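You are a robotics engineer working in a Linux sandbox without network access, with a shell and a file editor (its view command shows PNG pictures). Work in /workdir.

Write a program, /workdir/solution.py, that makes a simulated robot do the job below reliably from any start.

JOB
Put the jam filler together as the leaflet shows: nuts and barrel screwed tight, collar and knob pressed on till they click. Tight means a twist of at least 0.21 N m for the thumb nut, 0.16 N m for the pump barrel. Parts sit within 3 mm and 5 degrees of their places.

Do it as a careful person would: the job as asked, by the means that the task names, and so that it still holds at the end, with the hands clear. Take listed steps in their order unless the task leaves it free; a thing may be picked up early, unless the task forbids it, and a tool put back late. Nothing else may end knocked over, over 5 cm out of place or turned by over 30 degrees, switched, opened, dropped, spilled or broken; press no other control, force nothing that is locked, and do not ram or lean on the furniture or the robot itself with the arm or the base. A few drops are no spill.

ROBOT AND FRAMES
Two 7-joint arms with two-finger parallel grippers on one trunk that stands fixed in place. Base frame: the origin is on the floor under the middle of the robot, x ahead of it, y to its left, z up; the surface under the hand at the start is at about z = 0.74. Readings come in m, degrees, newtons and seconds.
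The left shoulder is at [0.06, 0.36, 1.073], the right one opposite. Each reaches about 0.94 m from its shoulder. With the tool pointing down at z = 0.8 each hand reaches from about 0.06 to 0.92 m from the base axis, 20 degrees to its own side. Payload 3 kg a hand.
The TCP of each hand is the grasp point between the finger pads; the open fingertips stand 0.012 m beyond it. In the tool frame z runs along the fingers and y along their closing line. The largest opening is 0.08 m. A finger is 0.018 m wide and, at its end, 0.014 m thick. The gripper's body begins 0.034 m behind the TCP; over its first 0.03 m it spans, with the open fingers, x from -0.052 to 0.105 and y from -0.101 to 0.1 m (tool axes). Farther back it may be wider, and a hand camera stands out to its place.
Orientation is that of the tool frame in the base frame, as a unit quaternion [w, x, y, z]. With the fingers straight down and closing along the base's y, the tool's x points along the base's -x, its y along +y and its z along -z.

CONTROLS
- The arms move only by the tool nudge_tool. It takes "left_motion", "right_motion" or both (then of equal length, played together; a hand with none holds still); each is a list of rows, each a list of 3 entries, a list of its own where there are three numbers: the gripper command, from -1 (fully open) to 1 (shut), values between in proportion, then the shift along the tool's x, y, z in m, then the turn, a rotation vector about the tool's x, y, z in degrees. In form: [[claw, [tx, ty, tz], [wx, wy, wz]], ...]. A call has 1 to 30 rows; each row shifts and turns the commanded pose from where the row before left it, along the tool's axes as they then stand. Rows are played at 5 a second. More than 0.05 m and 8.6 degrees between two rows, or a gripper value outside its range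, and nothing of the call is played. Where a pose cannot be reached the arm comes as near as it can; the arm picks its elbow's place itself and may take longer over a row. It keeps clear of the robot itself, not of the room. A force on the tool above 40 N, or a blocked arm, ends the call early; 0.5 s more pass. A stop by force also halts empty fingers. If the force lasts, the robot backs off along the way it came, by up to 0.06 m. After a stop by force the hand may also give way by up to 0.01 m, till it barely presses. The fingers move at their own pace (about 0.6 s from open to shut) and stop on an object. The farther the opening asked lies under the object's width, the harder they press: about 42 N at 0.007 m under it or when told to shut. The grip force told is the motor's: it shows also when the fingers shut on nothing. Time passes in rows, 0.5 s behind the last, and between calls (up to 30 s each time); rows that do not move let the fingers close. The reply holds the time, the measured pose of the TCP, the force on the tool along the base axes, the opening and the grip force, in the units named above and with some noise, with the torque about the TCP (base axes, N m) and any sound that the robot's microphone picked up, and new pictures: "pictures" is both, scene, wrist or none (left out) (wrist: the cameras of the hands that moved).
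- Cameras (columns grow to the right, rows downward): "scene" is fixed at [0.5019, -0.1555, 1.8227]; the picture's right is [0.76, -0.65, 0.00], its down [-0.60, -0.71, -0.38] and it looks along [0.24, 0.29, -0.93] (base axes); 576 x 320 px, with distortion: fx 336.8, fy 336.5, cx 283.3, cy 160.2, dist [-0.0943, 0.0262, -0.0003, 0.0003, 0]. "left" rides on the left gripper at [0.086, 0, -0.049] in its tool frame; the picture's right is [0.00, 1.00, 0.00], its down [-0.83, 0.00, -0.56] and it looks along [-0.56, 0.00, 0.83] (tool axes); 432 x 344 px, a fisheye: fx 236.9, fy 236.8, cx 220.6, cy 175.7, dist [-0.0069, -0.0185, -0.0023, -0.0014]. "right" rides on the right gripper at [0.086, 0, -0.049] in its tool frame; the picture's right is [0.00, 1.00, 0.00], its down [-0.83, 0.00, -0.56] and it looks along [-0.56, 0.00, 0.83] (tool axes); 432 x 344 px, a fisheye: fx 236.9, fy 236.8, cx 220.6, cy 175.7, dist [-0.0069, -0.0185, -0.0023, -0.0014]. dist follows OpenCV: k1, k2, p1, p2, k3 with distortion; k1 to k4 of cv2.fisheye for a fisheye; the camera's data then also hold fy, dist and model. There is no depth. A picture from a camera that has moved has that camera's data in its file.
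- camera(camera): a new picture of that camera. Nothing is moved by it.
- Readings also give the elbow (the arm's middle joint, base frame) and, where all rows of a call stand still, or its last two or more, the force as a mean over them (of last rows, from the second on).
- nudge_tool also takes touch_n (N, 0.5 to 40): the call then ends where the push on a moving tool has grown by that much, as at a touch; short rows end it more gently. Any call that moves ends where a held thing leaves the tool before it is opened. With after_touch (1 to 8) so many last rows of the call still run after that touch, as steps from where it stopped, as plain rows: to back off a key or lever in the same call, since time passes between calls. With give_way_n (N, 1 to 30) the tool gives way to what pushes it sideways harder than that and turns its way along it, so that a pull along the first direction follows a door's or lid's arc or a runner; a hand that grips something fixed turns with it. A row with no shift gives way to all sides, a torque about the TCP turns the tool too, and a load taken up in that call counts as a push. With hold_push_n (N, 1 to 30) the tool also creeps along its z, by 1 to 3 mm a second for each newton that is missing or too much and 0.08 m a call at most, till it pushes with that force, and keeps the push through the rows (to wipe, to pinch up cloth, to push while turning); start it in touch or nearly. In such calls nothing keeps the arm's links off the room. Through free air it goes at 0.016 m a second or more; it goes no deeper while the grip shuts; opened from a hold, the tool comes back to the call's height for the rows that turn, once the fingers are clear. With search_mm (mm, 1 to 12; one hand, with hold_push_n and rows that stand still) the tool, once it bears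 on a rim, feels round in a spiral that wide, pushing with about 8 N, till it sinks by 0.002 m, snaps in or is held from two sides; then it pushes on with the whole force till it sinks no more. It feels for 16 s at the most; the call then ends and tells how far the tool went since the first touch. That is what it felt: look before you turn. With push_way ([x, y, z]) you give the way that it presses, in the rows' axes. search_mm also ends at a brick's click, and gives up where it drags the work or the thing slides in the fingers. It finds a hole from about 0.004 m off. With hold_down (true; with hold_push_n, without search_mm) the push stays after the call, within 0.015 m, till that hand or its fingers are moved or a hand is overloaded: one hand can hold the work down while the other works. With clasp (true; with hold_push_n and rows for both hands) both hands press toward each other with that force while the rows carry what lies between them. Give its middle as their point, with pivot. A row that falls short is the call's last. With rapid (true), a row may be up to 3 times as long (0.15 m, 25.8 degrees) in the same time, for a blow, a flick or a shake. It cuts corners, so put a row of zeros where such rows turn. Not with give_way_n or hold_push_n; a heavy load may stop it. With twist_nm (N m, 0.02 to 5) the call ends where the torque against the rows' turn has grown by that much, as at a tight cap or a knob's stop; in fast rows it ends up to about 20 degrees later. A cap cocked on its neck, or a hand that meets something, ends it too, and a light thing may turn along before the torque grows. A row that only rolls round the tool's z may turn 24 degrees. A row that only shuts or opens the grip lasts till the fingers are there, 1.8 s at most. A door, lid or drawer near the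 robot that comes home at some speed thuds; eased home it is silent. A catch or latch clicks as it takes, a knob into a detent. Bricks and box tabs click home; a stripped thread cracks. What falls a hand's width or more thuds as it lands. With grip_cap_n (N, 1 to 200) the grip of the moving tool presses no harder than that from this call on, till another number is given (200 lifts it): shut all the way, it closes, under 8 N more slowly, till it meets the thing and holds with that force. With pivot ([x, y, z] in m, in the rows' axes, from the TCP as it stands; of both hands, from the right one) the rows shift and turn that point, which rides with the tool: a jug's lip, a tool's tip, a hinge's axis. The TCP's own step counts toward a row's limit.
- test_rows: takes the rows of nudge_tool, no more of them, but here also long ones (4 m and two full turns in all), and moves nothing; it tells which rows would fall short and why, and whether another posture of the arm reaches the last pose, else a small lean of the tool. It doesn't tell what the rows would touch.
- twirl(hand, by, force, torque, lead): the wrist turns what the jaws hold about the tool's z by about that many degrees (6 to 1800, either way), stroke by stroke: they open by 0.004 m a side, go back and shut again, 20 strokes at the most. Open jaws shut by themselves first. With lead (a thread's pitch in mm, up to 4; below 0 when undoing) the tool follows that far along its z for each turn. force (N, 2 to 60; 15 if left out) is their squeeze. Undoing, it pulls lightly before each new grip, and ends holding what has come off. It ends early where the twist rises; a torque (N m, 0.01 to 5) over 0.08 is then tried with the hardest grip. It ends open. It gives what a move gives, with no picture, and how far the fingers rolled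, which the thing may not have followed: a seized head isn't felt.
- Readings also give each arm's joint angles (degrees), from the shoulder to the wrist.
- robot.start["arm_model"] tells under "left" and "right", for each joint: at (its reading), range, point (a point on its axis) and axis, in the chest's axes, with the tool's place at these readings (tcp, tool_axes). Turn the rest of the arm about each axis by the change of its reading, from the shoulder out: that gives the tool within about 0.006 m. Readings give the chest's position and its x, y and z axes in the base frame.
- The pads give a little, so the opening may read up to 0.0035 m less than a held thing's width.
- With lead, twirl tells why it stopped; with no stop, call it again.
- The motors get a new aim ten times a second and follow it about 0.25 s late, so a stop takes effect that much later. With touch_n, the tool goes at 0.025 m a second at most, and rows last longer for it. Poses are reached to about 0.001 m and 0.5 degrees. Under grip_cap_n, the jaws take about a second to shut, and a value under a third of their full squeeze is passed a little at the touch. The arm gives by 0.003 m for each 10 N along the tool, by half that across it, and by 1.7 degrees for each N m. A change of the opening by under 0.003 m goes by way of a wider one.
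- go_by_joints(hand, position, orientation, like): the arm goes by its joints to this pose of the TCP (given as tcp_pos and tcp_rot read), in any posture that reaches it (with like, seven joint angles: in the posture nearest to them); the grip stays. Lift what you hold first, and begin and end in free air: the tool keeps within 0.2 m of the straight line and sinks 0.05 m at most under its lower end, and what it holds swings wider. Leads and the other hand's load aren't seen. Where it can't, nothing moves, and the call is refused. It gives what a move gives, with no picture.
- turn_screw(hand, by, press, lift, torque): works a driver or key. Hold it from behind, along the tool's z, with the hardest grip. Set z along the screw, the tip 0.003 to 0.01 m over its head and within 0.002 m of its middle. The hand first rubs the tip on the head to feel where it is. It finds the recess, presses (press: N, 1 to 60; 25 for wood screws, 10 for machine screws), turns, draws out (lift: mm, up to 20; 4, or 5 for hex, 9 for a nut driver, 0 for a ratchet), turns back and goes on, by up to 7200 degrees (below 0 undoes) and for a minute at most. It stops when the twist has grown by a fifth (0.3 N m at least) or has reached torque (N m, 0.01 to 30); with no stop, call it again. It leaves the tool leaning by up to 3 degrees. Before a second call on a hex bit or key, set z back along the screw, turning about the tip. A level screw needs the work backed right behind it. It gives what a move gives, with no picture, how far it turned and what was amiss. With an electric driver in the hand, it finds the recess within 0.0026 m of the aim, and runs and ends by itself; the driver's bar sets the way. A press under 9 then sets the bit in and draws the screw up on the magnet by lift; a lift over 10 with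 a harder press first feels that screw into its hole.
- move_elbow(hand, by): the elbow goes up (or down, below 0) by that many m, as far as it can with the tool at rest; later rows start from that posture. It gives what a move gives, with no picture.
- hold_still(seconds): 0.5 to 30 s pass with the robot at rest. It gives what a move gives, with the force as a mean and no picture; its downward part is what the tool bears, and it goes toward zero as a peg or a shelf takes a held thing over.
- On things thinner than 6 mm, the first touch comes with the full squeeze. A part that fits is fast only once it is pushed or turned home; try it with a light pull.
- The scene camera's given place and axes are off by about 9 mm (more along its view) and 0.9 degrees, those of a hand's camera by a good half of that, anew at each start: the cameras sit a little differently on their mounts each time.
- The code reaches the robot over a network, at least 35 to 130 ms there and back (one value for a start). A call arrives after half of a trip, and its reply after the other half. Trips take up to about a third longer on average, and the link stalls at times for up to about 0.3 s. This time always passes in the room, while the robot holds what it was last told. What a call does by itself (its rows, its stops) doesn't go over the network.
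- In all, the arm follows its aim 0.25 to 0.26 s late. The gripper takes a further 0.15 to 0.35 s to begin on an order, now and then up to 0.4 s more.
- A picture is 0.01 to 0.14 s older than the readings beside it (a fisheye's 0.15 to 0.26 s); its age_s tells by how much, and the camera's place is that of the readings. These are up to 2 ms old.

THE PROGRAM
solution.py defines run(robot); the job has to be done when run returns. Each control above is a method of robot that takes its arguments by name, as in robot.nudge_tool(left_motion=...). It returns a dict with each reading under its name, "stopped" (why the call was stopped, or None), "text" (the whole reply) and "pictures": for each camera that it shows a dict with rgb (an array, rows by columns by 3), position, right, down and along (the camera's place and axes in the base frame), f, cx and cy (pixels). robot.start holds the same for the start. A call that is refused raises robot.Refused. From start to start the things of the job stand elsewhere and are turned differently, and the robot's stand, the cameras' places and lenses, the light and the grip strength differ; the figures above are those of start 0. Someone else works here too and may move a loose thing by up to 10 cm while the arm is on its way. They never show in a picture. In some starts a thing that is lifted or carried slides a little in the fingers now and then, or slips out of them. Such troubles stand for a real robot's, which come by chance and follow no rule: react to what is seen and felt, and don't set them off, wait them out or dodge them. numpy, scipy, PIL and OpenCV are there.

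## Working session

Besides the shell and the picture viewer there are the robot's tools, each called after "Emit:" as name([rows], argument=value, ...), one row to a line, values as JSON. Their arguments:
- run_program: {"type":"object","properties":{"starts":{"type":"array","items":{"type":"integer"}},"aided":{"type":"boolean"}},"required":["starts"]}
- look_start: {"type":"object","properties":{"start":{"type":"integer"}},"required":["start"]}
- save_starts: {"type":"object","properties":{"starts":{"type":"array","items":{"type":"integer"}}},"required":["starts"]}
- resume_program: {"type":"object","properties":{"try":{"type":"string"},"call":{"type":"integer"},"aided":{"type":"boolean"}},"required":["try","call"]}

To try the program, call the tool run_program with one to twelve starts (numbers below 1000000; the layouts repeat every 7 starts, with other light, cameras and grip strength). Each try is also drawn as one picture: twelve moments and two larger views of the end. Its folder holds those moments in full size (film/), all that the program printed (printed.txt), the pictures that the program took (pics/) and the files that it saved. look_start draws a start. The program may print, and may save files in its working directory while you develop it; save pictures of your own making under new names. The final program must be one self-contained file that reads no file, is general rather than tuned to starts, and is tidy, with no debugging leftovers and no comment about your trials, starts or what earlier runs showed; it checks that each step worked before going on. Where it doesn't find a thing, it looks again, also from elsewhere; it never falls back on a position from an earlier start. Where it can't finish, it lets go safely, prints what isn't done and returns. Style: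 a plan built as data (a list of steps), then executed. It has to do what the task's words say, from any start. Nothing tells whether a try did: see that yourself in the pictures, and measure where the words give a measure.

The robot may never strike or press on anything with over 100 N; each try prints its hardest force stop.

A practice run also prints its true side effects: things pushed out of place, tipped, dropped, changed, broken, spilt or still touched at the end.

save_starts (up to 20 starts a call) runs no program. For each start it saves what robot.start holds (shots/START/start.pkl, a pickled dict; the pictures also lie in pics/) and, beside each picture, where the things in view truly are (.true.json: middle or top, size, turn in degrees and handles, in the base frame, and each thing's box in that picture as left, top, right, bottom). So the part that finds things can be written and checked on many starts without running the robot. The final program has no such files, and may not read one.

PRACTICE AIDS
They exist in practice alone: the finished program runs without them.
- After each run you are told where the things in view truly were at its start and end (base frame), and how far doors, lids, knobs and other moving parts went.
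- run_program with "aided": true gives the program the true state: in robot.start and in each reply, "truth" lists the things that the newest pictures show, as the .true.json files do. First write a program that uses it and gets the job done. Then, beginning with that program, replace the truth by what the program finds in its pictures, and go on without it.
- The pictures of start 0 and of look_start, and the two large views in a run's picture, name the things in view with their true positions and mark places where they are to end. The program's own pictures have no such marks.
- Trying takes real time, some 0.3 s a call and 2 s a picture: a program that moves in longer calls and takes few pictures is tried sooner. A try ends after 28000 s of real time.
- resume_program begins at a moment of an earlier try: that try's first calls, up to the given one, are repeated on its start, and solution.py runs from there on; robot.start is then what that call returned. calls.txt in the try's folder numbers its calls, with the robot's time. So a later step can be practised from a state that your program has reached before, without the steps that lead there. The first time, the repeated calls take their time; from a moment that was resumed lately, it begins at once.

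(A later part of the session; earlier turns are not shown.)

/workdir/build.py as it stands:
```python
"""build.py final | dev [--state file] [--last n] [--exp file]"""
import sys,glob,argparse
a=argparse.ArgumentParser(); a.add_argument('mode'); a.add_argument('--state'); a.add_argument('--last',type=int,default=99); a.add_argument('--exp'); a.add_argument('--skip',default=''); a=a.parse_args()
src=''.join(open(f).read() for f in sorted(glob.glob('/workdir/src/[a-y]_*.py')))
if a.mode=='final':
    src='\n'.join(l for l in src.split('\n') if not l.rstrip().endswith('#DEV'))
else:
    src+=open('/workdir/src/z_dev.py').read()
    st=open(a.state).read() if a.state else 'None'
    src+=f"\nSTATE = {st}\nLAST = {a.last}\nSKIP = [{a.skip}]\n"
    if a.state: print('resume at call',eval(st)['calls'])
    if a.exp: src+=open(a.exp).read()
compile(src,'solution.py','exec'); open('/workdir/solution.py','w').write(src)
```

```bash
cd /workdir; for s in 98 99 100 101 102 103; do echo "--- $s"; G='INJECT|LOST|CLOSE|LOCATED|SETBACK|held|confirm ball|choose|felt|TRUE valve ball|mouth' W=150 ./lg 31 $s INJECT; done
```

```text
--- 98
 414.4 INJECT ball row 9 of 29
 419.4 SETBACK the right hand did not arrive (injected slip)
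 437.5 LOST ball 62 [ 0.7371 -0.1152 0.74 ] [([0.738, -0.115, 0.755], -79.0, 3)]
 452.8 CLOSE ball 65 [ 0.7371 -0.1152 0.755 ] 1.02
 452.8 LOCATED ball q 1.02 pic 62 [ 736.1 -115.2 746. ] yaw 90.0 d err [-1.9 -0.2 0. ] tyaw -79.0 ttilt 3
 452.8 choose ball left 0 42.894 -25 20
 479.8 held ball q 0.81 pic 71 [692.4 212.2 854.7] yaw 143.7 lean [ 0. -0.1] d [-0.2 -0.2 -0.2] err [-0.7 0.2 -0.3] tyaw -26.0 ttilt 3
 483.7 felt [-0.0269 0.4156 20.5557]
 484.7 TRUE valve ball [0.693, 0.213, 0.843] -27.0 3 [0.833, 0.852] [-35.8 1.5 63. ]
 487.4 TRUE valve ball [0.692, 0.212, 0.823] -24.0 4 [0.813, 0.832] [-35.3 0.2 43. ]
 489.9 TRUE valve ball [0.692, 0.212, 0.823] -24.0 4 [0.813, 0.832] [-35.3 0.2 43. ]
 492.9 mouth 0.74
--- 99
 293.8 INJECT ball row 24 of 28
 301.6 SETBACK the right hand did not arrive (injected slip)
 325.7 LOST ball 44 [0.6937 0.1614 0.74 ] [([0.693, 0.161, 0.821], -48.0, 2)]
 340.3 CLOSE ball 47 [0.6917 0.1634 0.82 ] 0.50
 354.7 LOST ball 50 [0.638 0.14 0.74 ] [([0.693, 0.161, 0.821], -48.0, 2)]
 369.2 LOST ball 53 [0.828 0.14 0.74 ] [([0.693, 0.161, 0.821], -48.0, 2)]
 383.6 LOST ball 56 [0.638 0.38 0.74 ] [([0.693, 0.161, 0.821], -48.0, 2)]
 401.7 LOST ball 59 [ 0.638 -0.08 0.74 ] [([0.693, 0.161, 0.821], -48.0, 2)]
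 420.5 CLOSE ball 62 [0.716 0.09 0.82 ] 0.50
 434.8 LOST ball 65 [0.828 0.38 0.74 ] [([0.693, 0.161, 0.821], -48.0, 2)]
 453.5 LOST ball 68 [ 0.828 -0.08 0.74 ] [([0.693, 0.161, 0.821], -48.0, 2)]
 471.9 LOST ball 71 [0.638 0.62 0.74 ] [([0.693, 0.161, 0.821], -48.0, 2)]
 495.1 LOST ball 74 [ 0.638 -0.3 0.74 ] [([0.693, 0.161, 0.821], -48.0, 2)]
 512.7 LOST ball 77 [0.828 0.62 0.74 ] [([0.693, 0.161, 0.821], -48.0, 2)]
 527.5 CLOSE ball 80 [0.72 0.474 0.755] 0.50
 545.6 LOST ball 83 [ 0.828 -0.3 0.74 ] [([0.693, 0.161, 0.821], -48.0, 2)]
 545.6 LOCATED ball q 0.51 pic 83 [689.7 161.4 811. ] yaw 90.0 d err [-3.3 0.4 -1. ] tyaw -48.0 ttilt 2
 545.6 choose ball left 0 49.961 3 0
 566.8 held ball q 0.90 pic 89 [686.7 213.1 854.3] yaw 92.1 lean [-0.1 -0.2] d [-0.2 0.1 0.5] err [ 0.7 0.1 -0.7] tyaw -46.0 ttilt 2
 570.6 felt [-1.0256 0.5239 20.1143]
 571.7 TRUE valve ball [0.686, 0.216, 0.844] -46.0 2 [0.834, 0.853] [-38.2 -0.5 64. ]
 574.0 TRUE valve ball [0.687, 0.214, 0.823] -46.0 6 [0.812, 0.833] [-36. -0.1 43. ]
 576.5 TRUE valve ball [0.687, 0.214, 0.823] -46.0 6 [0.812, 0.833] [-36. -0.1 43. ]
 579.2 mouth 0.70
--- 100
 270.9 INJECT ball row 20 of 27
 278.2 SETBACK the right hand did not arrive (injected slip)
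 302.6 LOST ball 40 [0.7043 0.1057 0.74 ] [([0.581, 0.063, 0.749], -113.0, 56)]
 318.0 CLOSE ball 43 [0.5823 0.0657 0.749 ] 0.79
 318.0 LOCATED ball q 0.79 pic 40 [580.3 62.7 740. ] yaw 90.0 d err [-0.7 -0.3 0. ] tyaw -113.0 ttilt 56
 318.0 choose ball left 0 49.9 0 0
 323.1 confirm ball q 0.63 pic 46 [581. 63.3 740. ] yaw 90.3 d [0.7 0.6 0. ] err [0. 0.3 0. ] tyaw -113.0 ttilt 56
 336.7 held ball q 0.87 pic 49 [684.9 207.4 854.3] yaw 100.0 lean [-0.1 -0.6] d [ 0.2 -0.4 -0.2] err [-0.2 -0.6 -0.7] tyaw -104.0 ttilt 58
 339.9 felt [ 0.1578 -0.8285 19.4547]
 341.1 TRUE valve ball [0.683, 0.208, 0.843] -104.0 57 [0.827, 0.858] [-36. -1. 63.]
 343.9 TRUE valve ball [0.684, 0.208, 0.823] -104.0 64 [0.808, 0.838] [-35.6 -0.1 43. ]
 346.6 TRUE valve ball [0.684, 0.208, 0.823] -104.0 64 [0.808, 0.838] [-35.6 -0.1 43. ]
 349.4 mouth 0.72
--- 101
 270.4 INJECT ball row 8 of 26
 275.5 SETBACK the right hand did not arrive (injected slip)
 293.1 LOST ball 41 [ 0.7364 -0.0652 0.74 ] [([0.611, -0.018, 0.749], -97.0, 67)]
 308.3 CLOSE ball 44 [ 0.6104 -0.0152 0.749 ] 0.84
 308.3 LOCATED ball q 0.85 pic 41 [610.4 -17.2 740. ] yaw 90.0 d err [-0.6 0.8 0. ] tyaw -97.0 ttilt 67
 308.3 choose ball left 0 47.118 4 0
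 318.5 confirm ball q 0.70 pic 47 [609.7 -17.8 740. ] yaw 89.7 d [-0.7 -0.6 0. ] err [-1.3 0.2 0. ] tyaw -97.0 ttilt 67
 333.7 held ball q 0.80 pic 50 [696.1 228.6 854.6] yaw 112.4 lean [-0. -0.4] d [ 0.4 0. -0.3] err [ 0.1 0.6 -0.4] tyaw -74.0 ttilt 66
 338.0 felt [-0.4316 0.2295 20.0234]
 339.0 TRUE valve ball [0.697, 0.229, 0.843] -74.0 67 [0.828, 0.858] [-37.1 0.6 63. ]
 341.6 TRUE valve ball [0.697, 0.228, 0.823] -74.0 67 [0.808, 0.838] [-36.2 0.2 43. ]
 344.0 TRUE valve ball [0.697, 0.228, 0.823] -74.0 67 [0.808, 0.838] [-36.2 0.2 43. ]
 346.6 mouth 0.72
--- 102
 310.5 INJECT ball row 12 of 30
 316.2 SETBACK the right hand did not arrive (injected slip)
 334.3 LOST ball 43 [ 0.7487 -0.0819 0.74 ] [([0.734, 0.053, 0.749], 99.0, 175)]
 355.1 CLOSE ball 46 [0.7327 0.0501 0.749 ] 0.59
 375.7 LOST ball 49 [ 0.832 -0.08 0.74 ] [([0.734, 0.053, 0.749], 99.0, 175)]
 396.4 CLOSE ball 52 [0.722 0.09 0.82 ] 0.69
 415.4 LOST ball 55 [ 0.642 -0.08 0.74 ] [([0.734, 0.053, 0.749], 99.0, 175)]
 434.8 CLOSE ball 58 [0.73 0.046 0.749] 0.69
 449.5 CLOSE ball 61 [0.716 0.09 0.82 ] 0.74
 468.5 LOST ball 64 [ 0.832 -0.3 0.74 ] [([0.734, 0.053, 0.749], 99.0, 175)]
 483.5 CLOSE ball 67 [ 0.99 -0.264 0.749] 0.74
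 503.8 LOST ball 70 [0.832 0.14 0.74 ] [([0.734, 0.053, 0.749], 99.0, 175)]
 519.0 CLOSE ball 73 [0.736 0.052 0.749] 0.74
 533.8 CLOSE ball 76 [0.936 0.254 0.749] 0.74
 558.5 LOST ball 79 [ 0.642 -0.3 0.74 ] [([0.734, 0.053, 0.749], 99.0, 175)]
 573.8 CLOSE ball 82 [ 0.66 -0.138 0.749] 0.74
 592.3 LOST ball 85 [0.642 0.14 0.74 ] [([0.734, 0.053, 0.749], 99.0, 175)]
 607.3 CLOSE ball 88 [0.712 0.106 0.82 ] 0.74
 621.8 LOST ball 91 [0.832 0.38 0.74 ] [([0.734, 0.053, 0.749], 99.0, 175)]
 636.6 LOST ball 94 [0.642 0.38 0.74 ] [([0.734, 0.053, 0.749], 99.0, 175)]
 651.8 LOST ball 97 [0.832 0.62 0.74 ] [([0.734, 0.053, 0.749], 99.0, 175)]
 666.4 LOST ball 100 [0.642 0.62 0.74 ] [([0.734, 0.053, 0.749], 99.0, 175)]
 666.4 LOCATED ball q 0.75 pic 100 [730. 55. 740.] yaw 90.0 d err [-4. 2. 0.] tyaw 99.0 ttilt 175
 666.4 choose ball right 0 32.356 -73 20
 683.4 confirm ball q 0.68 pic 103 [734.1 52.1 740. ] yaw 89.7 d [ 4.1 -2.9 0. ] err [ 0.1 -0.9 0. ] tyaw 99.0 ttilt 175
 698.1 held ball q 0.73 pic 106 [687.5 216.9 853.8] yaw 30.0 lean [-0.1 0. ] d [-0. 0.2 -0.3] err [-0.5 -0.1 -0.2] tyaw 39.0 ttilt 175
 702.9 felt [-0.074 -0.479 20.2935]
 704.0 TRUE valve ball [0.69, 0.218, 0.843] 40.0 175 [0.834, 0.853] [-35.8 0.2 63. ]
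 706.4 TRUE valve ball [0.69, 0.218, 0.823] 40.0 174 [0.813, 0.833] [-35.8 0.2 43. ]
 709.0 TRUE valve ball [0.69, 0.218, 0.823] 40.0 174 [0.813, 0.833] [-35.8 0.2 43. ]
 719.6 mouth 0.73
--- 103
 322.0 INJECT ball row 14 of 27
 327.6 SETBACK the right hand did not arrive (injected slip)
 351.6 LOST ball 51 [0.7256 0.0041 0.74 ] [([0.725, 0.004, 0.749], -83.0, 3)]
 366.6 CLOSE ball 54 [0.7236 0.0041 0.749 ] 0.82
 366.6 LOCATED ball q 0.82 pic 51 [723.6 5.1 740. ] yaw 90.0 d err [-1.4 1.1 0. ] tyaw -83.0 ttilt 3
 366.6 choose ball left 0 49.371 -17 0
 371.8 confirm ball q 0.58 pic 57 [724.8 4. 740. ] yaw 89.8 d [ 1.2 -1.1 0. ] err [-0.2 0. 0. ] tyaw -83.0 ttilt 3
 375.9 confirm ball q 0.78 pic 58 [725. 4.1 740. ] yaw 89.9 d [0.3 0.1 0. ] err [0. 0.1 0. ] tyaw -83.0 ttilt 3
 385.1 held ball q 0.79 pic 60 [690.8 212.2 854.6] yaw 114.3 lean [ 0.3 -0.1] d [ 0.8 -0.2 0.2] err [ 0.7 0.1 -0.4] tyaw -58.0 ttilt 2
 388.8 felt [-0.9482 -0.1288 19.8539]
 389.9 TRUE valve ball [0.688, 0.213, 0.843] -58.0 2 [0.834, 0.853] [-36.9 -0.6 63. ]
 392.4 TRUE valve ball [0.689, 0.212, 0.823] -59.0 17 [0.81, 0.835] [-35.6 -0.1 43. ]
 394.9 TRUE valve ball [0.689, 0.212, 0.823] -59.0 17 [0.81, 0.835] [-35.6 -0.1 43. ]
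 397.5 mouth 0.68
```

```bash
cd /workdir && python3 build.py final && cp -r src tmp/src_032 && cp solution.py tmp/solution_032.py && grep -c 'DEV\|trace(\|log(\|tell(' solution.py; grep -n 'DEV\|trace(\| log(\|tell(\|open(' solution.py; wc -l solution.py; sed -n 1,40p solution.py
```

```text
3
2288 solution.py
"""Puts the jam filler together in the order of its leaflet.

Every thing is modelled as a few convex pieces. The same model serves to find a thing in
the hand cameras' pictures (by its outline) and to keep the hands clear of it. The job
is the list PLAN at the end of this file; run() works through it and checks each step.
Shapes are written in millimetres, everything else is in metres, degrees and newtons.
"""
import copy
import re
from collections import Counter
from contextlib import suppress
from dataclasses import dataclass, replace
from functools import cached_property, lru_cache
from itertools import chain, product

import cv2
import numpy as np
from scipy.spatial import ConvexHull, cKDTree
from scipy.spatial.transform import Rotation

MM = 0.001
TABLE = 0.74
UP = np.array([0.0, 0.0, 1.0])
FINGERS_DOWN = np.diag([-1.0, 1.0, -1.0])


class Setback(Exception):
    """Something did not go as planned; the step may be tried again."""


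# ---------------------------------------------------------------- poses (4 x 4 matrices)

def turn(vector):
    """The rotation matrix of a rotation vector in degrees."""
    return cv2.Rodrigues(np.radians(np.asarray(vector, float)))[0]


def turn_of(matrix):
    return Rotation.from_matrix(matrix[:3, :3]).as_rotvec(degrees=True)
```

Emit:
run_program(starts=[104,105,106,107,108,109,110,111,112,113,114,115])

```text
start 104: the program ran to its end; ended at 1362 s after 589 calls; force stops 0; side effects: none; picture: runs/032_start104/film.png
truly, at the start (base frame, m): filler base middle [0.761, 0.171, 0.784], turned -66.0 degrees; pump block middle [0.861, 0.43, 0.756], turned -91.0 degrees; jam nozzle middle [0.841, -0.059, 0.762], turned -117.0 degrees; jam nozzle middle [0.809, -0.122, 0.762], turned -117.0 degrees; valve cage middle [0.772, 0.516, 0.758], turned -57.0 degrees; valve ball middle [0.762, -0.199, 0.759], turned -117.0 degrees; jam hopper middle [0.85, -0.237, 0.796], turned -117.0 degrees; hopper lid middle [0.664, 0.432, 0.757], turned -59.0 degrees; piston middle [0.935, -0.101, 0.802], turned -117.0 degrees; thumb nut middle [0.783, 0.364, 0.747], turned -122.0 degrees; thumb nut middle [0.781, 0.441, 0.747], turned -85.0 degrees; pump barrel middle [0.906, -0.159, 0.783], turned -117.0 degrees; barrel collar middle [0.609, 0.0, 0.748], turned -83.0 degrees; pump knob middle [0.622, -0.141, 0.755], turned -71.0 degrees; draining board middle [0.845, -0.157, 0.752], turned -117.0 degrees
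truly, at the end (base frame, m): filler base middle [0.673, 0.174, 0.784], turned -74.0 degrees; pump block middle [0.689, 0.179, 0.796], turned -74.0 degrees; jam nozzle middle [0.617, 0.206, 0.794], turned -75.0 degrees; jam nozzle middle [0.641, 0.12, 0.794], turned -75.0 degrees; jam hopper middle [0.688, 0.217, 0.862], turned -47.0 degrees; hopper lid middle [0.689, 0.218, 0.921], turned -79.0 degrees; piston middle [0.707, 0.147, 0.85], turned -73.0 degrees; thumb nut middle [0.675, 0.26, 0.819], turned -173.0 degrees; thumb nut middle [0.72, 0.102, 0.819], turned -142.0 degrees; pump barrel middle [0.707, 0.147, 0.832], turned -97.0 degrees; barrel collar middle [0.707, 0.147, 0.869], turned -54.0 degrees; pump knob middle [0.707, 0.147, 0.91], turned -47.0 degrees
right thumb nut screwed tight: the right nut is not where it was
the jam filler is put together

start 105: the program ran to its end; ended at 1296 s after 587 calls; force stops 1, the hardest at 40 N; side effects: none; picture: runs/032_start105/film.png
truly, at the start (base frame, m): filler base middle [0.794, 0.173, 0.784], turned -75.0 degrees; pump block middle [0.916, 0.46, 0.756], turned -106.0 degrees; jam nozzle middle [0.758, -0.077, 0.762], turned -89.0 degrees; jam nozzle middle [0.759, -0.147, 0.762], turned -89.0 degrees; valve cage middle [0.774, 0.525, 0.758], turned -105.0 degrees; valve ball middle [0.754, -0.237, 0.759], turned -89.0 degrees; jam hopper middle [0.849, -0.23, 0.796], turned -89.0 degrees; hopper lid middle [0.679, 0.439, 0.757], turned -79.0 degrees; piston middle [0.861, -0.07, 0.802], turned -89.0 degrees; thumb nut middle [0.647, 0.26, 0.747], turned -58.0 degrees; thumb nut middle [0.741, 0.343, 0.747], turned -86.0 degrees; pump barrel middle [0.862,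 -0.135, 0.783], turned -89.0 degrees; barrel collar middle [0.611, 0.09, 0.748], turned -74.0 degrees; pump knob middle [0.658, -0.091, 0.755], turned -86.0 degrees; draining board middle [0.808, -0.161, 0.752], turned -89.0 degrees
truly, at the end (base frame, m): filler base middle [0.682, 0.174, 0.784], turned -68.0 degrees; pump block middle [0.697, 0.18, 0.796], turned -68.0 degrees; jam nozzle middle [0.623, 0.199, 0.794], turned -68.0 degrees; jam nozzle middle [0.657, 0.115, 0.794], turned -67.0 degrees; jam hopper middle [0.691, 0.217, 0.862], turned -97.0 degrees; hopper lid middle [0.692, 0.217, 0.921], turned -93.0 degrees; piston middle [0.719, 0.151, 0.85], turned -68.0 degrees; thumb nut middle [0.736, 0.108, 0.819], turned -64.0 degrees; thumb nut middle [0.674, 0.26, 0.819], turned -139.0 degrees; pump barrel middle [0.719, 0.15, 0.832], turned -76.0 degrees; barrel collar middle [0.719, 0.15, 0.869], turned -69.0 degrees; pump knob middle [0.719, 0.151, 0.91], turned -73.0 degrees
the jam filler is put together

start 106: the program ran to its end; ended at 1207 s after 525 calls; force stops 0; side effects: none; picture: runs/032_start106/film.png
truly, at the start (base frame, m): filler base middle [0.757, 0.166, 0.784], turned -62.0 degrees; pump block middle [0.87, 0.479, 0.756], turned -108.0 degrees; jam nozzle middle [0.747, -0.043, 0.762], turned -87.0 degrees; jam nozzle middle [0.75, -0.113, 0.762], turned -87.0 degrees; valve cage middle [0.775, 0.49, 0.758], turned -79.0 degrees; valve ball middle [0.747, -0.203, 0.759], turned -87.0 degrees; jam hopper middle [0.842, -0.194, 0.796], turned -87.0 degrees; hopper lid middle [0.672, 0.452, 0.757], turned -77.0 degrees; piston middle [0.85, -0.033, 0.802], turned -87.0 degrees; thumb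 nut middle [0.7, 0.338, 0.747], turned -94.0 degrees; thumb nut middle [0.877, 0.343, 0.747], turned -88.0 degrees; pump barrel middle [0.853, -0.098, 0.783], turned -87.0 degrees; barrel collar middle [0.586, 0.006, 0.748], turned -89.0 degrees; pump knob middle [0.64, -0.087, 0.755], turned -95.0 degrees; draining board middle [0.799, -0.126, 0.752], turned -87.0 degrees
truly, at the end (base frame, m): filler base middle [0.676, 0.172, 0.784], turned -70.0 degrees; pump block middle [0.691, 0.179, 0.796], turned -71.0 degrees; jam nozzle middle [0.618, 0.2, 0.794], turned -70.0 degrees; jam nozzle middle [0.648, 0.116, 0.794], turned -72.0 degrees; jam hopper middle [0.688, 0.216, 0.862], turned -98.0 degrees; hopper lid middle [0.689, 0.216, 0.921], turned -95.0 degrees; piston middle [0.711, 0.148, 0.85], turned -69.0 degrees; thumb nut middle [0.728, 0.104, 0.819], turned -158.0 degrees; thumb nut middle [0.672, 0.258, 0.819], turned -100.0 degrees; pump barrel middle [0.712, 0.148, 0.832], turned -84.0 degrees; barrel collar middle [0.712, 0.148, 0.869], turned -68.0 degrees; pump knob middle [0.711, 0.148, 0.91], turned -71.0 degrees
the jam filler is put together

start 107: the program ran to its end; ended at 1297 s after 565 calls; force stops 1, the hardest at 40 N; side effects: none; picture: runs/032_start107/film.png
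truly, at the start (base frame, m): filler base middle [0.812, 0.155, 0.784], turned -109.0 degrees; pump block middle [0.844, 0.427, 0.756], turned -86.0 degrees; jam nozzle middle [0.778, -0.04, 0.762], turned -91.0 degrees; jam nozzle middle [0.776, -0.11, 0.762], turned -91.0 degrees; valve cage middle [0.765, 0.549, 0.758], turned -114.0 degrees; valve ball middle [0.767, -0.199, 0.759], turned -91.0 degrees; jam hopper middle [0.862, -0.196, 0.796], turned -91.0 degrees; hopper lid middle [0.662, 0.45, 0.757], turned -80.0 degrees; piston middle [0.881, -0.037, 0.802], turned -91.0 degrees; thumb nut middle [0.658, 0.296, 0.747], turned -105.0 degrees; thumb nut middle [0.761, 0.354, 0.747], turned -88.0 degrees; pump barrel middle [0.879, -0.102, 0.783], turned -91.0 degrees; barrel collar middle [0.604, 0.034, 0.748], turned -82.0 degrees; pump knob middle [0.671, -0.103, 0.755], turned -75.0 degrees
truly, at the end (base frame, m): filler base middle [0.676, 0.166, 0.784], turned -67.0 degrees; pump block middle [0.691, 0.173, 0.796], turned -67.0 degrees; jam nozzle middle [0.616, 0.19, 0.794], turned -67.0 degrees; jam nozzle middle [0.651, 0.108, 0.794], turned -67.0 degrees; jam hopper middle [0.685, 0.209, 0.862], turned -84.0 degrees; hopper lid middle [0.685, 0.209, 0.921], turned -121.0 degrees; piston middle [0.713, 0.143, 0.85], turned -73.0 degrees; thumb nut middle [0.731, 0.1, 0.819], turned -85.0 degrees; thumb nut middle [0.667, 0.251, 0.819], turned -118.0 degrees; pump barrel middle [0.713, 0.143, 0.832], turned -81.0 degrees; barrel collar middle [0.713, 0.143, 0.869], turned -30.0 degrees; pump knob middle [0.713, 0.143, 0.91], turned 13.0 degrees
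right thumb nut screwed tight: the right nut is not where it was
lid onto the hopper: the left hand did not arrive (stopped in row 17 (left hand): the held thing left the tool; the commanded pose is now the measured one)
the jam filler is put together

start 108: the program ran to its end; ended at 1217 s after 526 calls; force stops 0; side effects: none; picture: runs/032_start108/film.png
truly, at the start (base frame, m): filler base middle [0.787, 0.187, 0.784], turned -109.0 degrees; pump block middle [0.915, 0.453, 0.756], turned -98.0 degrees; jam nozzle middle [0.758, -0.008, 0.762], turned -91.0 degrees; jam nozzle middle [0.757, -0.078, 0.762], turned -91.0 degrees; valve cage middle [0.799, 0.534, 0.758], turned -86.0 degrees; valve ball middle [0.748, -0.168, 0.759], turned -91.0 degrees; jam hopper middle [0.843, -0.164, 0.796], turned -91.0 degrees; hopper lid middle [0.665, 0.46, 0.757], turned -116.0 degrees; piston middle [0.861, -0.005, 0.802], turned -91.0 degrees; thumb nut middle [0.823, 0.393, 0.747], turned -109.0 degrees; thumb nut middle [0.827, 0.455, 0.747], turned -76.0 degrees; pump barrel middle [0.86, -0.07, 0.783], turned -91.0 degrees; barrel collar middle [0.588, -0.003, 0.748], turned -99.0 degrees; pump knob middle [0.619, -0.108, 0.755], turned -101.0 degrees; draining board middle [0.804, -0.094, 0.752], turned -91.0 degrees
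truly, at the end (base frame, m): filler base middle [0.689, 0.19, 0.784], turned -69.0 degrees; pump block middle [0.703, 0.195, 0.796], turned -69.0 degrees; jam nozzle middle [0.63, 0.215, 0.794], turned -68.0 degrees; jam nozzle middle [0.662, 0.131, 0.794], turned -69.0 degrees; jam hopper middle [0.7, 0.232, 0.862], turned -4.0 degrees; hopper lid middle [0.701, 0.232, 0.921], turned -128.0 degrees; piston middle [0.724, 0.165, 0.85], turned -71.0 degrees; thumb nut middle [0.683, 0.275, 0.819], turned -134.0 degrees; thumb nut middle [0.742, 0.122, 0.819], turned -101.0 degrees; pump barrel middle [0.725, 0.165, 0.832], turned -75.0 degrees; barrel collar middle [0.725, 0.165, 0.869], turned -76.0 degrees; pump knob middle [0.724, 0.165, 0.91], turned -87.0 degrees
the jam filler is put together

start 109: the program ran to its end; ended at 1285 s after 571 calls; force stops 0; side effects: none; picture: runs/032_start109/film.png
truly, at the start (base frame, m): filler base middle [0.77, 0.162, 0.784], turned -68.0 degrees; pump block middle [0.844, 0.432, 0.756], turned -96.0 degrees; jam nozzle middle [0.78, -0.081, 0.762], turned -87.0 degrees; jam nozzle middle [0.783, -0.151, 0.762], turned -87.0 degrees; valve cage middle [0.766, 0.481, 0.758], turned -81.0 degrees; valve ball middle [0.78, -0.241, 0.759], turned -87.0 degrees; jam hopper middle [0.875, -0.232, 0.796], turned -87.0 degrees; hopper lid middle [0.672, 0.455, 0.757], turned -98.0 degrees; piston middle [0.882, -0.071, 0.802], turned -87.0 degrees; thumb nut middle [0.752, 0.335, 0.747], turned -84.0 degrees; thumb nut middle [0.642, 0.338, 0.747], turned -87.0 degrees; pump barrel middle [0.885, -0.136, 0.783], turned -87.0 degrees; barrel collar middle [0.658, -0.038, 0.748], turned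 -110.0 degrees; pump knob middle [0.648, -0.114, 0.755], turned -119.0 degrees; draining board middle [0.832, -0.164, 0.752], turned -87.0 degrees
truly, at the end (base frame, m): filler base middle [0.679, 0.175, 0.784], turned -76.0 degrees; pump block middle [0.694, 0.178, 0.796], turned -76.0 degrees; jam nozzle middle [0.623, 0.207, 0.794], turned -76.0 degrees; jam nozzle middle [0.645, 0.12, 0.794], turned -77.0 degrees; jam hopper middle [0.695, 0.216, 0.862], turned 26.0 degrees; hopper lid middle [0.695, 0.215, 0.921], turned -152.0 degrees; piston middle [0.712, 0.146, 0.85], turned -50.0 degrees; thumb nut middle [0.683, 0.261, 0.819], turned -115.0 degrees; thumb nut middle [0.723, 0.102, 0.819], turned -99.0 degrees; pump barrel middle [0.712, 0.146, 0.832], turned -74.0 degrees; barrel collar middle [0.712, 0.146, 0.869], turned -91.0 degrees; pump knob middle [0.712, 0.146, 0.91], turned -97.0 degrees
piston into the barrel: the right hand did not arrive (stopped in row 8 (right hand): the held thing left the tool; the commanded pose is now the measured one)
lid onto the hopper: the left hand did not arrive (stopped in row 17 (left hand): the held thing left the tool; the commanded pose is now the measured one)
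the jam filler is put together

start 110: the program ran to its end; ended at 1288 s after 568 calls; force stops 1, the hardest at 40 N; side effects: none; picture: runs/032_start110/film.png
truly, at the start (base frame, m): filler base middle [0.832, 0.165, 0.784], turned -93.0 degrees; pump block middle [0.916, 0.458, 0.756], turned -89.0 degrees; jam nozzle middle [0.824, -0.04, 0.762], turned -112.0 degrees; jam nozzle middle [0.798, -0.104, 0.762], turned -112.0 degrees; valve cage middle [0.647, 0.508, 0.758], turned -123.0 degrees; valve ball middle [0.757, -0.185, 0.759], turned -112.0 degrees; jam hopper middle [0.847, -0.216, 0.796], turned -112.0 degrees; hopper lid middle [0.663, 0.402, 0.757], turned -98.0 degrees; piston middle [0.921, -0.074, 0.802], turned -112.0 degrees; thumb nut middle [0.691, 0.272, 0.747], turned -70.0 degrees; thumb nut middle [0.804, 0.485, 0.747], turned -97.0 degrees; pump barrel middle [0.897, -0.134, 0.783], turned -112.0 degrees; barrel collar middle [0.648, 0.027, 0.748], turned -77.0 degrees; pump knob middle [0.625, -0.101, 0.755], turned -114.0 degrees; draining board middle [0.836, -0.136, 0.752], turned -112.0 degrees
truly, at the end (base frame, m): filler base middle [0.683, 0.168, 0.784], turned -66.0 degrees; pump block middle [0.698, 0.175, 0.796], turned -66.0 degrees; jam nozzle middle [0.624, 0.191, 0.794], turned -66.0 degrees; jam nozzle middle [0.66, 0.11, 0.794], turned -67.0 degrees; jam hopper middle [0.692, 0.211, 0.862], turned -109.0 degrees; hopper lid middle [0.693, 0.211, 0.921], turned -111.0 degrees; piston middle [0.721, 0.146, 0.85], turned -97.0 degrees; thumb nut middle [0.739, 0.103, 0.819], turned -100.0 degrees; thumb nut middle [0.673, 0.253, 0.819], turned -121.0 degrees; pump barrel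 middle [0.721, 0.146, 0.832], turned -74.0 degrees; barrel collar middle [0.721, 0.146, 0.869], turned -68.0 degrees; pump knob middle [0.721, 0.146, 0.91], turned -99.0 degrees
block onto the studs: the left nut is not where it was
the jam filler is put together

start 111: the program ran to its end; ended at 1163 s after 507 calls; force stops 0; side effects: none; picture: runs/032_start111/film.png
truly, at the start (base frame, m): filler base middle [0.761, 0.171, 0.784], turned -66.0 degrees; pump block middle [0.861, 0.43, 0.756], turned -91.0 degrees; jam nozzle middle [0.841, -0.059, 0.762], turned -117.0 degrees; jam nozzle middle [0.809, -0.122, 0.762], turned -117.0 degrees; valve cage middle [0.772, 0.516, 0.758], turned -57.0 degrees; valve ball middle [0.762, -0.199, 0.759], turned -117.0 degrees; jam hopper middle [0.85, -0.237, 0.796], turned -117.0 degrees; hopper lid middle [0.664, 0.432, 0.757], turned -59.0 degrees; piston middle [0.935, -0.101, 0.802], turned -117.0 degrees; thumb nut middle [0.783, 0.364, 0.747], turned -122.0 degrees; thumb nut middle [0.781, 0.441, 0.747], turned -85.0 degrees; pump barrel middle [0.906, -0.159, 0.783], turned -117.0 degrees; barrel collar middle [0.609, 0.0, 0.748], turned -83.0 degrees; pump knob middle [0.622, -0.141, 0.755], turned -71.0 degrees
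truly, at the end (base frame, m): filler base middle [0.676, 0.175, 0.784], turned -74.0 degrees; pump block middle [0.691, 0.18, 0.796], turned -74.0 degrees; jam nozzle middle [0.619, 0.206, 0.794], turned -74.0 degrees; jam nozzle middle [0.645, 0.119, 0.794], turned -74.0 degrees; jam hopper middle [0.69, 0.216, 0.862], turned -45.0 degrees; hopper lid middle [0.691, 0.216, 0.921], turned -78.0 degrees; piston middle [0.71, 0.148, 0.85], turned -105.0 degrees; thumb nut middle [0.677, 0.261, 0.819], turned -55.0 degrees; thumb nut middle [0.723, 0.103, 0.819], turned -121.0 degrees; pump barrel middle [0.71, 0.148, 0.832], turned -93.0 degrees; barrel collar middle [0.71, 0.148, 0.869], turned -50.0 degrees; pump knob middle [0.71, 0.148, 0.91], turned -39.0 degrees
the jam filler is put together

start 112: the program ran to its end; ended at 1677 s after 797 calls; force stops 1, the hardest at 48 N; side effects: none; picture: runs/032_start112/film.png
truly, at the start (base frame, m): filler base middle [0.794, 0.173, 0.784], turned -75.0 degrees; pump block middle [0.916, 0.46, 0.756], turned -106.0 degrees; jam nozzle middle [0.758, -0.077, 0.762], turned -89.0 degrees; jam nozzle middle [0.759, -0.147, 0.762], turned -89.0 degrees; valve cage middle [0.774, 0.525, 0.758], turned -105.0 degrees; valve ball middle [0.754, -0.237, 0.759], turned -89.0 degrees; jam hopper middle [0.849, -0.23, 0.796], turned -89.0 degrees; hopper lid middle [0.679, 0.439, 0.757], turned -79.0 degrees; piston middle [0.861, -0.07, 0.802], turned -89.0 degrees; thumb nut middle [0.647, 0.26, 0.747], turned -58.0 degrees; thumb nut middle [0.741, 0.343, 0.747], turned -86.0 degrees; pump barrel middle [0.862, -0.135, 0.783], turned -89.0 degrees; barrel collar middle [0.611, 0.09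, 0.748], turned -74.0 degrees; pump knob middle [0.658, -0.091, 0.755], turned -86.0 degrees; draining board middle [0.808, -0.161, 0.752], turned -89.0 degrees
truly, at the end (base frame, m): filler base middle [0.677, 0.169, 0.784], turned -64.0 degrees; pump block middle [0.691, 0.175, 0.796], turned -64.0 degrees; jam nozzle middle [0.612, 0.186, 0.793], turned -63.0 degrees; jam nozzle middle [0.655, 0.108, 0.794], turned -64.0 degrees; jam hopper middle [0.683, 0.212, 0.862], turned -90.0 degrees; hopper lid middle [0.684, 0.211, 0.921], turned -104.0 degrees; piston middle [0.715, 0.147, 0.85], turned -114.0 degrees; thumb nut middle [0.663, 0.254, 0.819], turned -62.0 degrees; thumb nut middle [0.735, 0.106, 0.819], turned -118.0 degrees; pump barrel middle [0.715, 0.147, 0.832], turned -67.0 degrees; barrel collar middle [0.715, 0.147, 0.871], turned -123.0 degrees; pump knob middle [0.715, 0.147, 0.91], turned 117.0 degrees
knob pressed onto the rod: the knob does not go in
knob pressed onto the rod: the knob does not go in
knob pressed onto the rod: the left hand did not arrive (stopped in row 12 (left hand): the force on the tool passed its limit at 48 N (the readings are from after the stop); the commanded pose is now the measured one)
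knob pressed onto the rod: the knob does not go in
knob pressed onto the rod: the knob is not where it was
look the filler over: the right nozzle is 5 mm short of its place
the jam filler is put together

start 113: the program ran to its end; ended at 1245 s after 551 calls; force stops 0; side effects: none; picture: runs/032_start113/film.png
truly, at the start (base frame, m): filler base middle [0.757, 0.166, 0.784], turned -62.0 degrees; pump block middle [0.87, 0.479, 0.756], turned -108.0 degrees; jam nozzle middle [0.747, -0.043, 0.762], turned -87.0 degrees; jam nozzle middle [0.75, -0.113, 0.762], turned -87.0 degrees; valve cage middle [0.775, 0.49, 0.758], turned -79.0 degrees; valve ball middle [0.747, -0.203, 0.759], turned -87.0 degrees; jam hopper middle [0.842, -0.194, 0.796], turned -87.0 degrees; hopper lid middle [0.672, 0.452, 0.757], turned -77.0 degrees; piston middle [0.85, -0.033, 0.802], turned -87.0 degrees; thumb nut middle [0.7, 0.338, 0.747], turned -94.0 degrees; thumb nut middle [0.877, 0.343, 0.747], turned -88.0 degrees; pump barrel middle [0.853, -0.098, 0.783], turned -87.0 degrees; barrel collar middle [0.586, 0.006, 0.748], turned -89.0 degrees; pump knob middle [0.64, -0.087, 0.755], turned -95.0 degrees; draining board middle [0.799, -0.126, 0.752], turned -87.0 degrees
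truly, at the end (base frame, m): filler base middle [0.679, 0.172, 0.784], turned -71.0 degrees; pump block middle [0.694, 0.177, 0.796], turned -72.0 degrees; jam nozzle middle [0.622, 0.2, 0.794], turned -71.0 degrees; jam nozzle middle [0.65, 0.115, 0.794], turned -72.0 degrees; jam hopper middle [0.692, 0.215, 0.862], turned -12.0 degrees; hopper lid middle [0.693, 0.215, 0.921], turned -94.0 degrees; piston middle [0.714, 0.145, 0.85], turned -73.0 degrees; thumb nut middle [0.729, 0.103, 0.819], turned -167.0 degrees; thumb nut middle [0.677, 0.258, 0.819], turned -118.0 degrees; pump barrel middle [0.714, 0.146, 0.832], turned -78.0 degrees; barrel collar middle [0.714, 0.146, 0.869], turned -40.0 degrees; pump knob middle [0.714, 0.145, 0.91], turned -159.0 degrees
knob pressed onto the rod: the knob is not where it was
the jam filler is put together

start 114: the program ran to its end; ended at 1185 s after 515 calls; force stops 0; side effects: none; picture: runs/032_start114/film.png
truly, at the start (base frame, m): filler base middle [0.812, 0.155, 0.784], turned -109.0 degrees; pump block middle [0.844, 0.427, 0.756], turned -86.0 degrees; jam nozzle middle [0.778, -0.04, 0.762], turned -91.0 degrees; jam nozzle middle [0.776, -0.11, 0.762], turned -91.0 degrees; valve cage middle [0.765, 0.549, 0.758], turned -114.0 degrees; valve ball middle [0.767, -0.199, 0.759], turned -91.0 degrees; jam hopper middle [0.862, -0.196, 0.796], turned -91.0 degrees; hopper lid middle [0.662, 0.45, 0.757], turned -80.0 degrees; piston middle [0.881, -0.037, 0.802], turned -91.0 degrees; thumb nut middle [0.658, 0.296, 0.747], turned -105.0 degrees; thumb nut middle [0.761, 0.354, 0.747], turned -88.0 degrees; pump barrel middle [0.879, -0.102, 0.783], turned -91.0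 degrees; barrel collar middle [0.604, 0.034, 0.748], turned -82.0 degrees; pump knob middle [0.671, -0.103, 0.755], turned -75.0 degrees; draining board middle [0.824, -0.126, 0.752], turned -91.0 degrees
truly, at the end (base frame, m): filler base middle [0.676, 0.166, 0.784], turned -66.0 degrees; pump block middle [0.692, 0.172, 0.796], turned -66.0 degrees; jam nozzle middle [0.617, 0.187, 0.794], turned -66.0 degrees; jam nozzle middle [0.654, 0.105, 0.794], turned -66.0 degrees; jam hopper middle [0.685, 0.209, 0.862], turned -56.0 degrees; hopper lid middle [0.685, 0.209, 0.921], turned -106.0 degrees; piston middle [0.714, 0.143, 0.85], turned -81.0 degrees; thumb nut middle [0.666, 0.251, 0.819], turned -100.0 degrees; thumb nut middle [0.733, 0.101, 0.819], turned -137.0 degrees; pump barrel middle [0.715, 0.143, 0.832], turned -74.0 degrees; barrel collar middle [0.715, 0.143, 0.869], turned -27.0 degrees; pump knob middle [0.714, 0.143, 0.91], turned -58.0 degrees
the jam filler is put together

start 115: the program ran to its end; ended at 1246 s after 539 calls; force stops 0; side effects: none; picture: runs/032_start115/film.png
truly, at the start (base frame, m): filler base middle [0.787, 0.187, 0.784], turned -109.0 degrees; pump block middle [0.915, 0.453, 0.756], turned -98.0 degrees; jam nozzle middle [0.758, -0.008, 0.762], turned -91.0 degrees; jam nozzle middle [0.757, -0.078, 0.762], turned -91.0 degrees; valve cage middle [0.799, 0.534, 0.758], turned -86.0 degrees; valve ball middle [0.748, -0.168, 0.759], turned -91.0 degrees; jam hopper middle [0.843, -0.164, 0.796], turned -91.0 degrees; hopper lid middle [0.665, 0.46, 0.757], turned -116.0 degrees; piston middle [0.861, -0.005, 0.802], turned -91.0 degrees; thumb nut middle [0.823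, 0.393, 0.747], turned -109.0 degrees; thumb nut middle [0.827, 0.455, 0.747], turned -76.0 degrees; pump barrel middle [0.86, -0.07, 0.783], turned -91.0 degrees; barrel collar middle [0.588, -0.003, 0.748], turned -99.0 degrees; pump knob middle [0.619, -0.108, 0.755], turned -101.0 degrees; draining board middle [0.804, -0.094, 0.752], turned -91.0 degrees
truly, at the end (base frame, m): filler base middle [0.676, 0.18, 0.784], turned -68.0 degrees; pump block middle [0.692, 0.186, 0.796], turned -68.0 degrees; jam nozzle middle [0.618, 0.204, 0.794], turned -68.0 degrees; jam nozzle middle [0.652, 0.12, 0.794], turned -67.0 degrees; jam hopper middle [0.686, 0.222, 0.862], turned -75.0 degrees; hopper lid middle [0.686, 0.223, 0.921], turned -133.0 degrees; piston middle [0.714, 0.156, 0.85], turned -83.0 degrees; thumb nut middle [0.668, 0.265, 0.819], turned -36.0 degrees; thumb nut middle [0.73, 0.114, 0.819], turned -99.0 degrees; pump barrel middle [0.714, 0.156, 0.832], turned -82.0 degrees; barrel collar middle [0.714, 0.156, 0.869], turned -86.0 degrees; pump knob middle [0.714, 0.156, 0.91], turned -87.0 degrees
collar pressed onto the barrel: the collar is not where it was
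the jam filler is put together
```

```bash
cd /workdir; ls runs/032_start112 | head; ls runs/032_start112/pics | wc -l; head -5 runs/032_start112/calls.txt | cut -c1-400; for s in 105 107 110 112; do echo == $s; grep -n 'passed its limit' runs/032_start$s/calls.txt | cut -c1-400; done
```

```text
calls.txt
film
film.png
pics
printed.txt
solution.py
334
1 2.5 s nudge_tool
2 5.1 s nudge_tool
3 6.1 s hold_still
4 6.2 s camera
5 10.1 s nudge_tool
== 105
== 107
== 110
== 112
```

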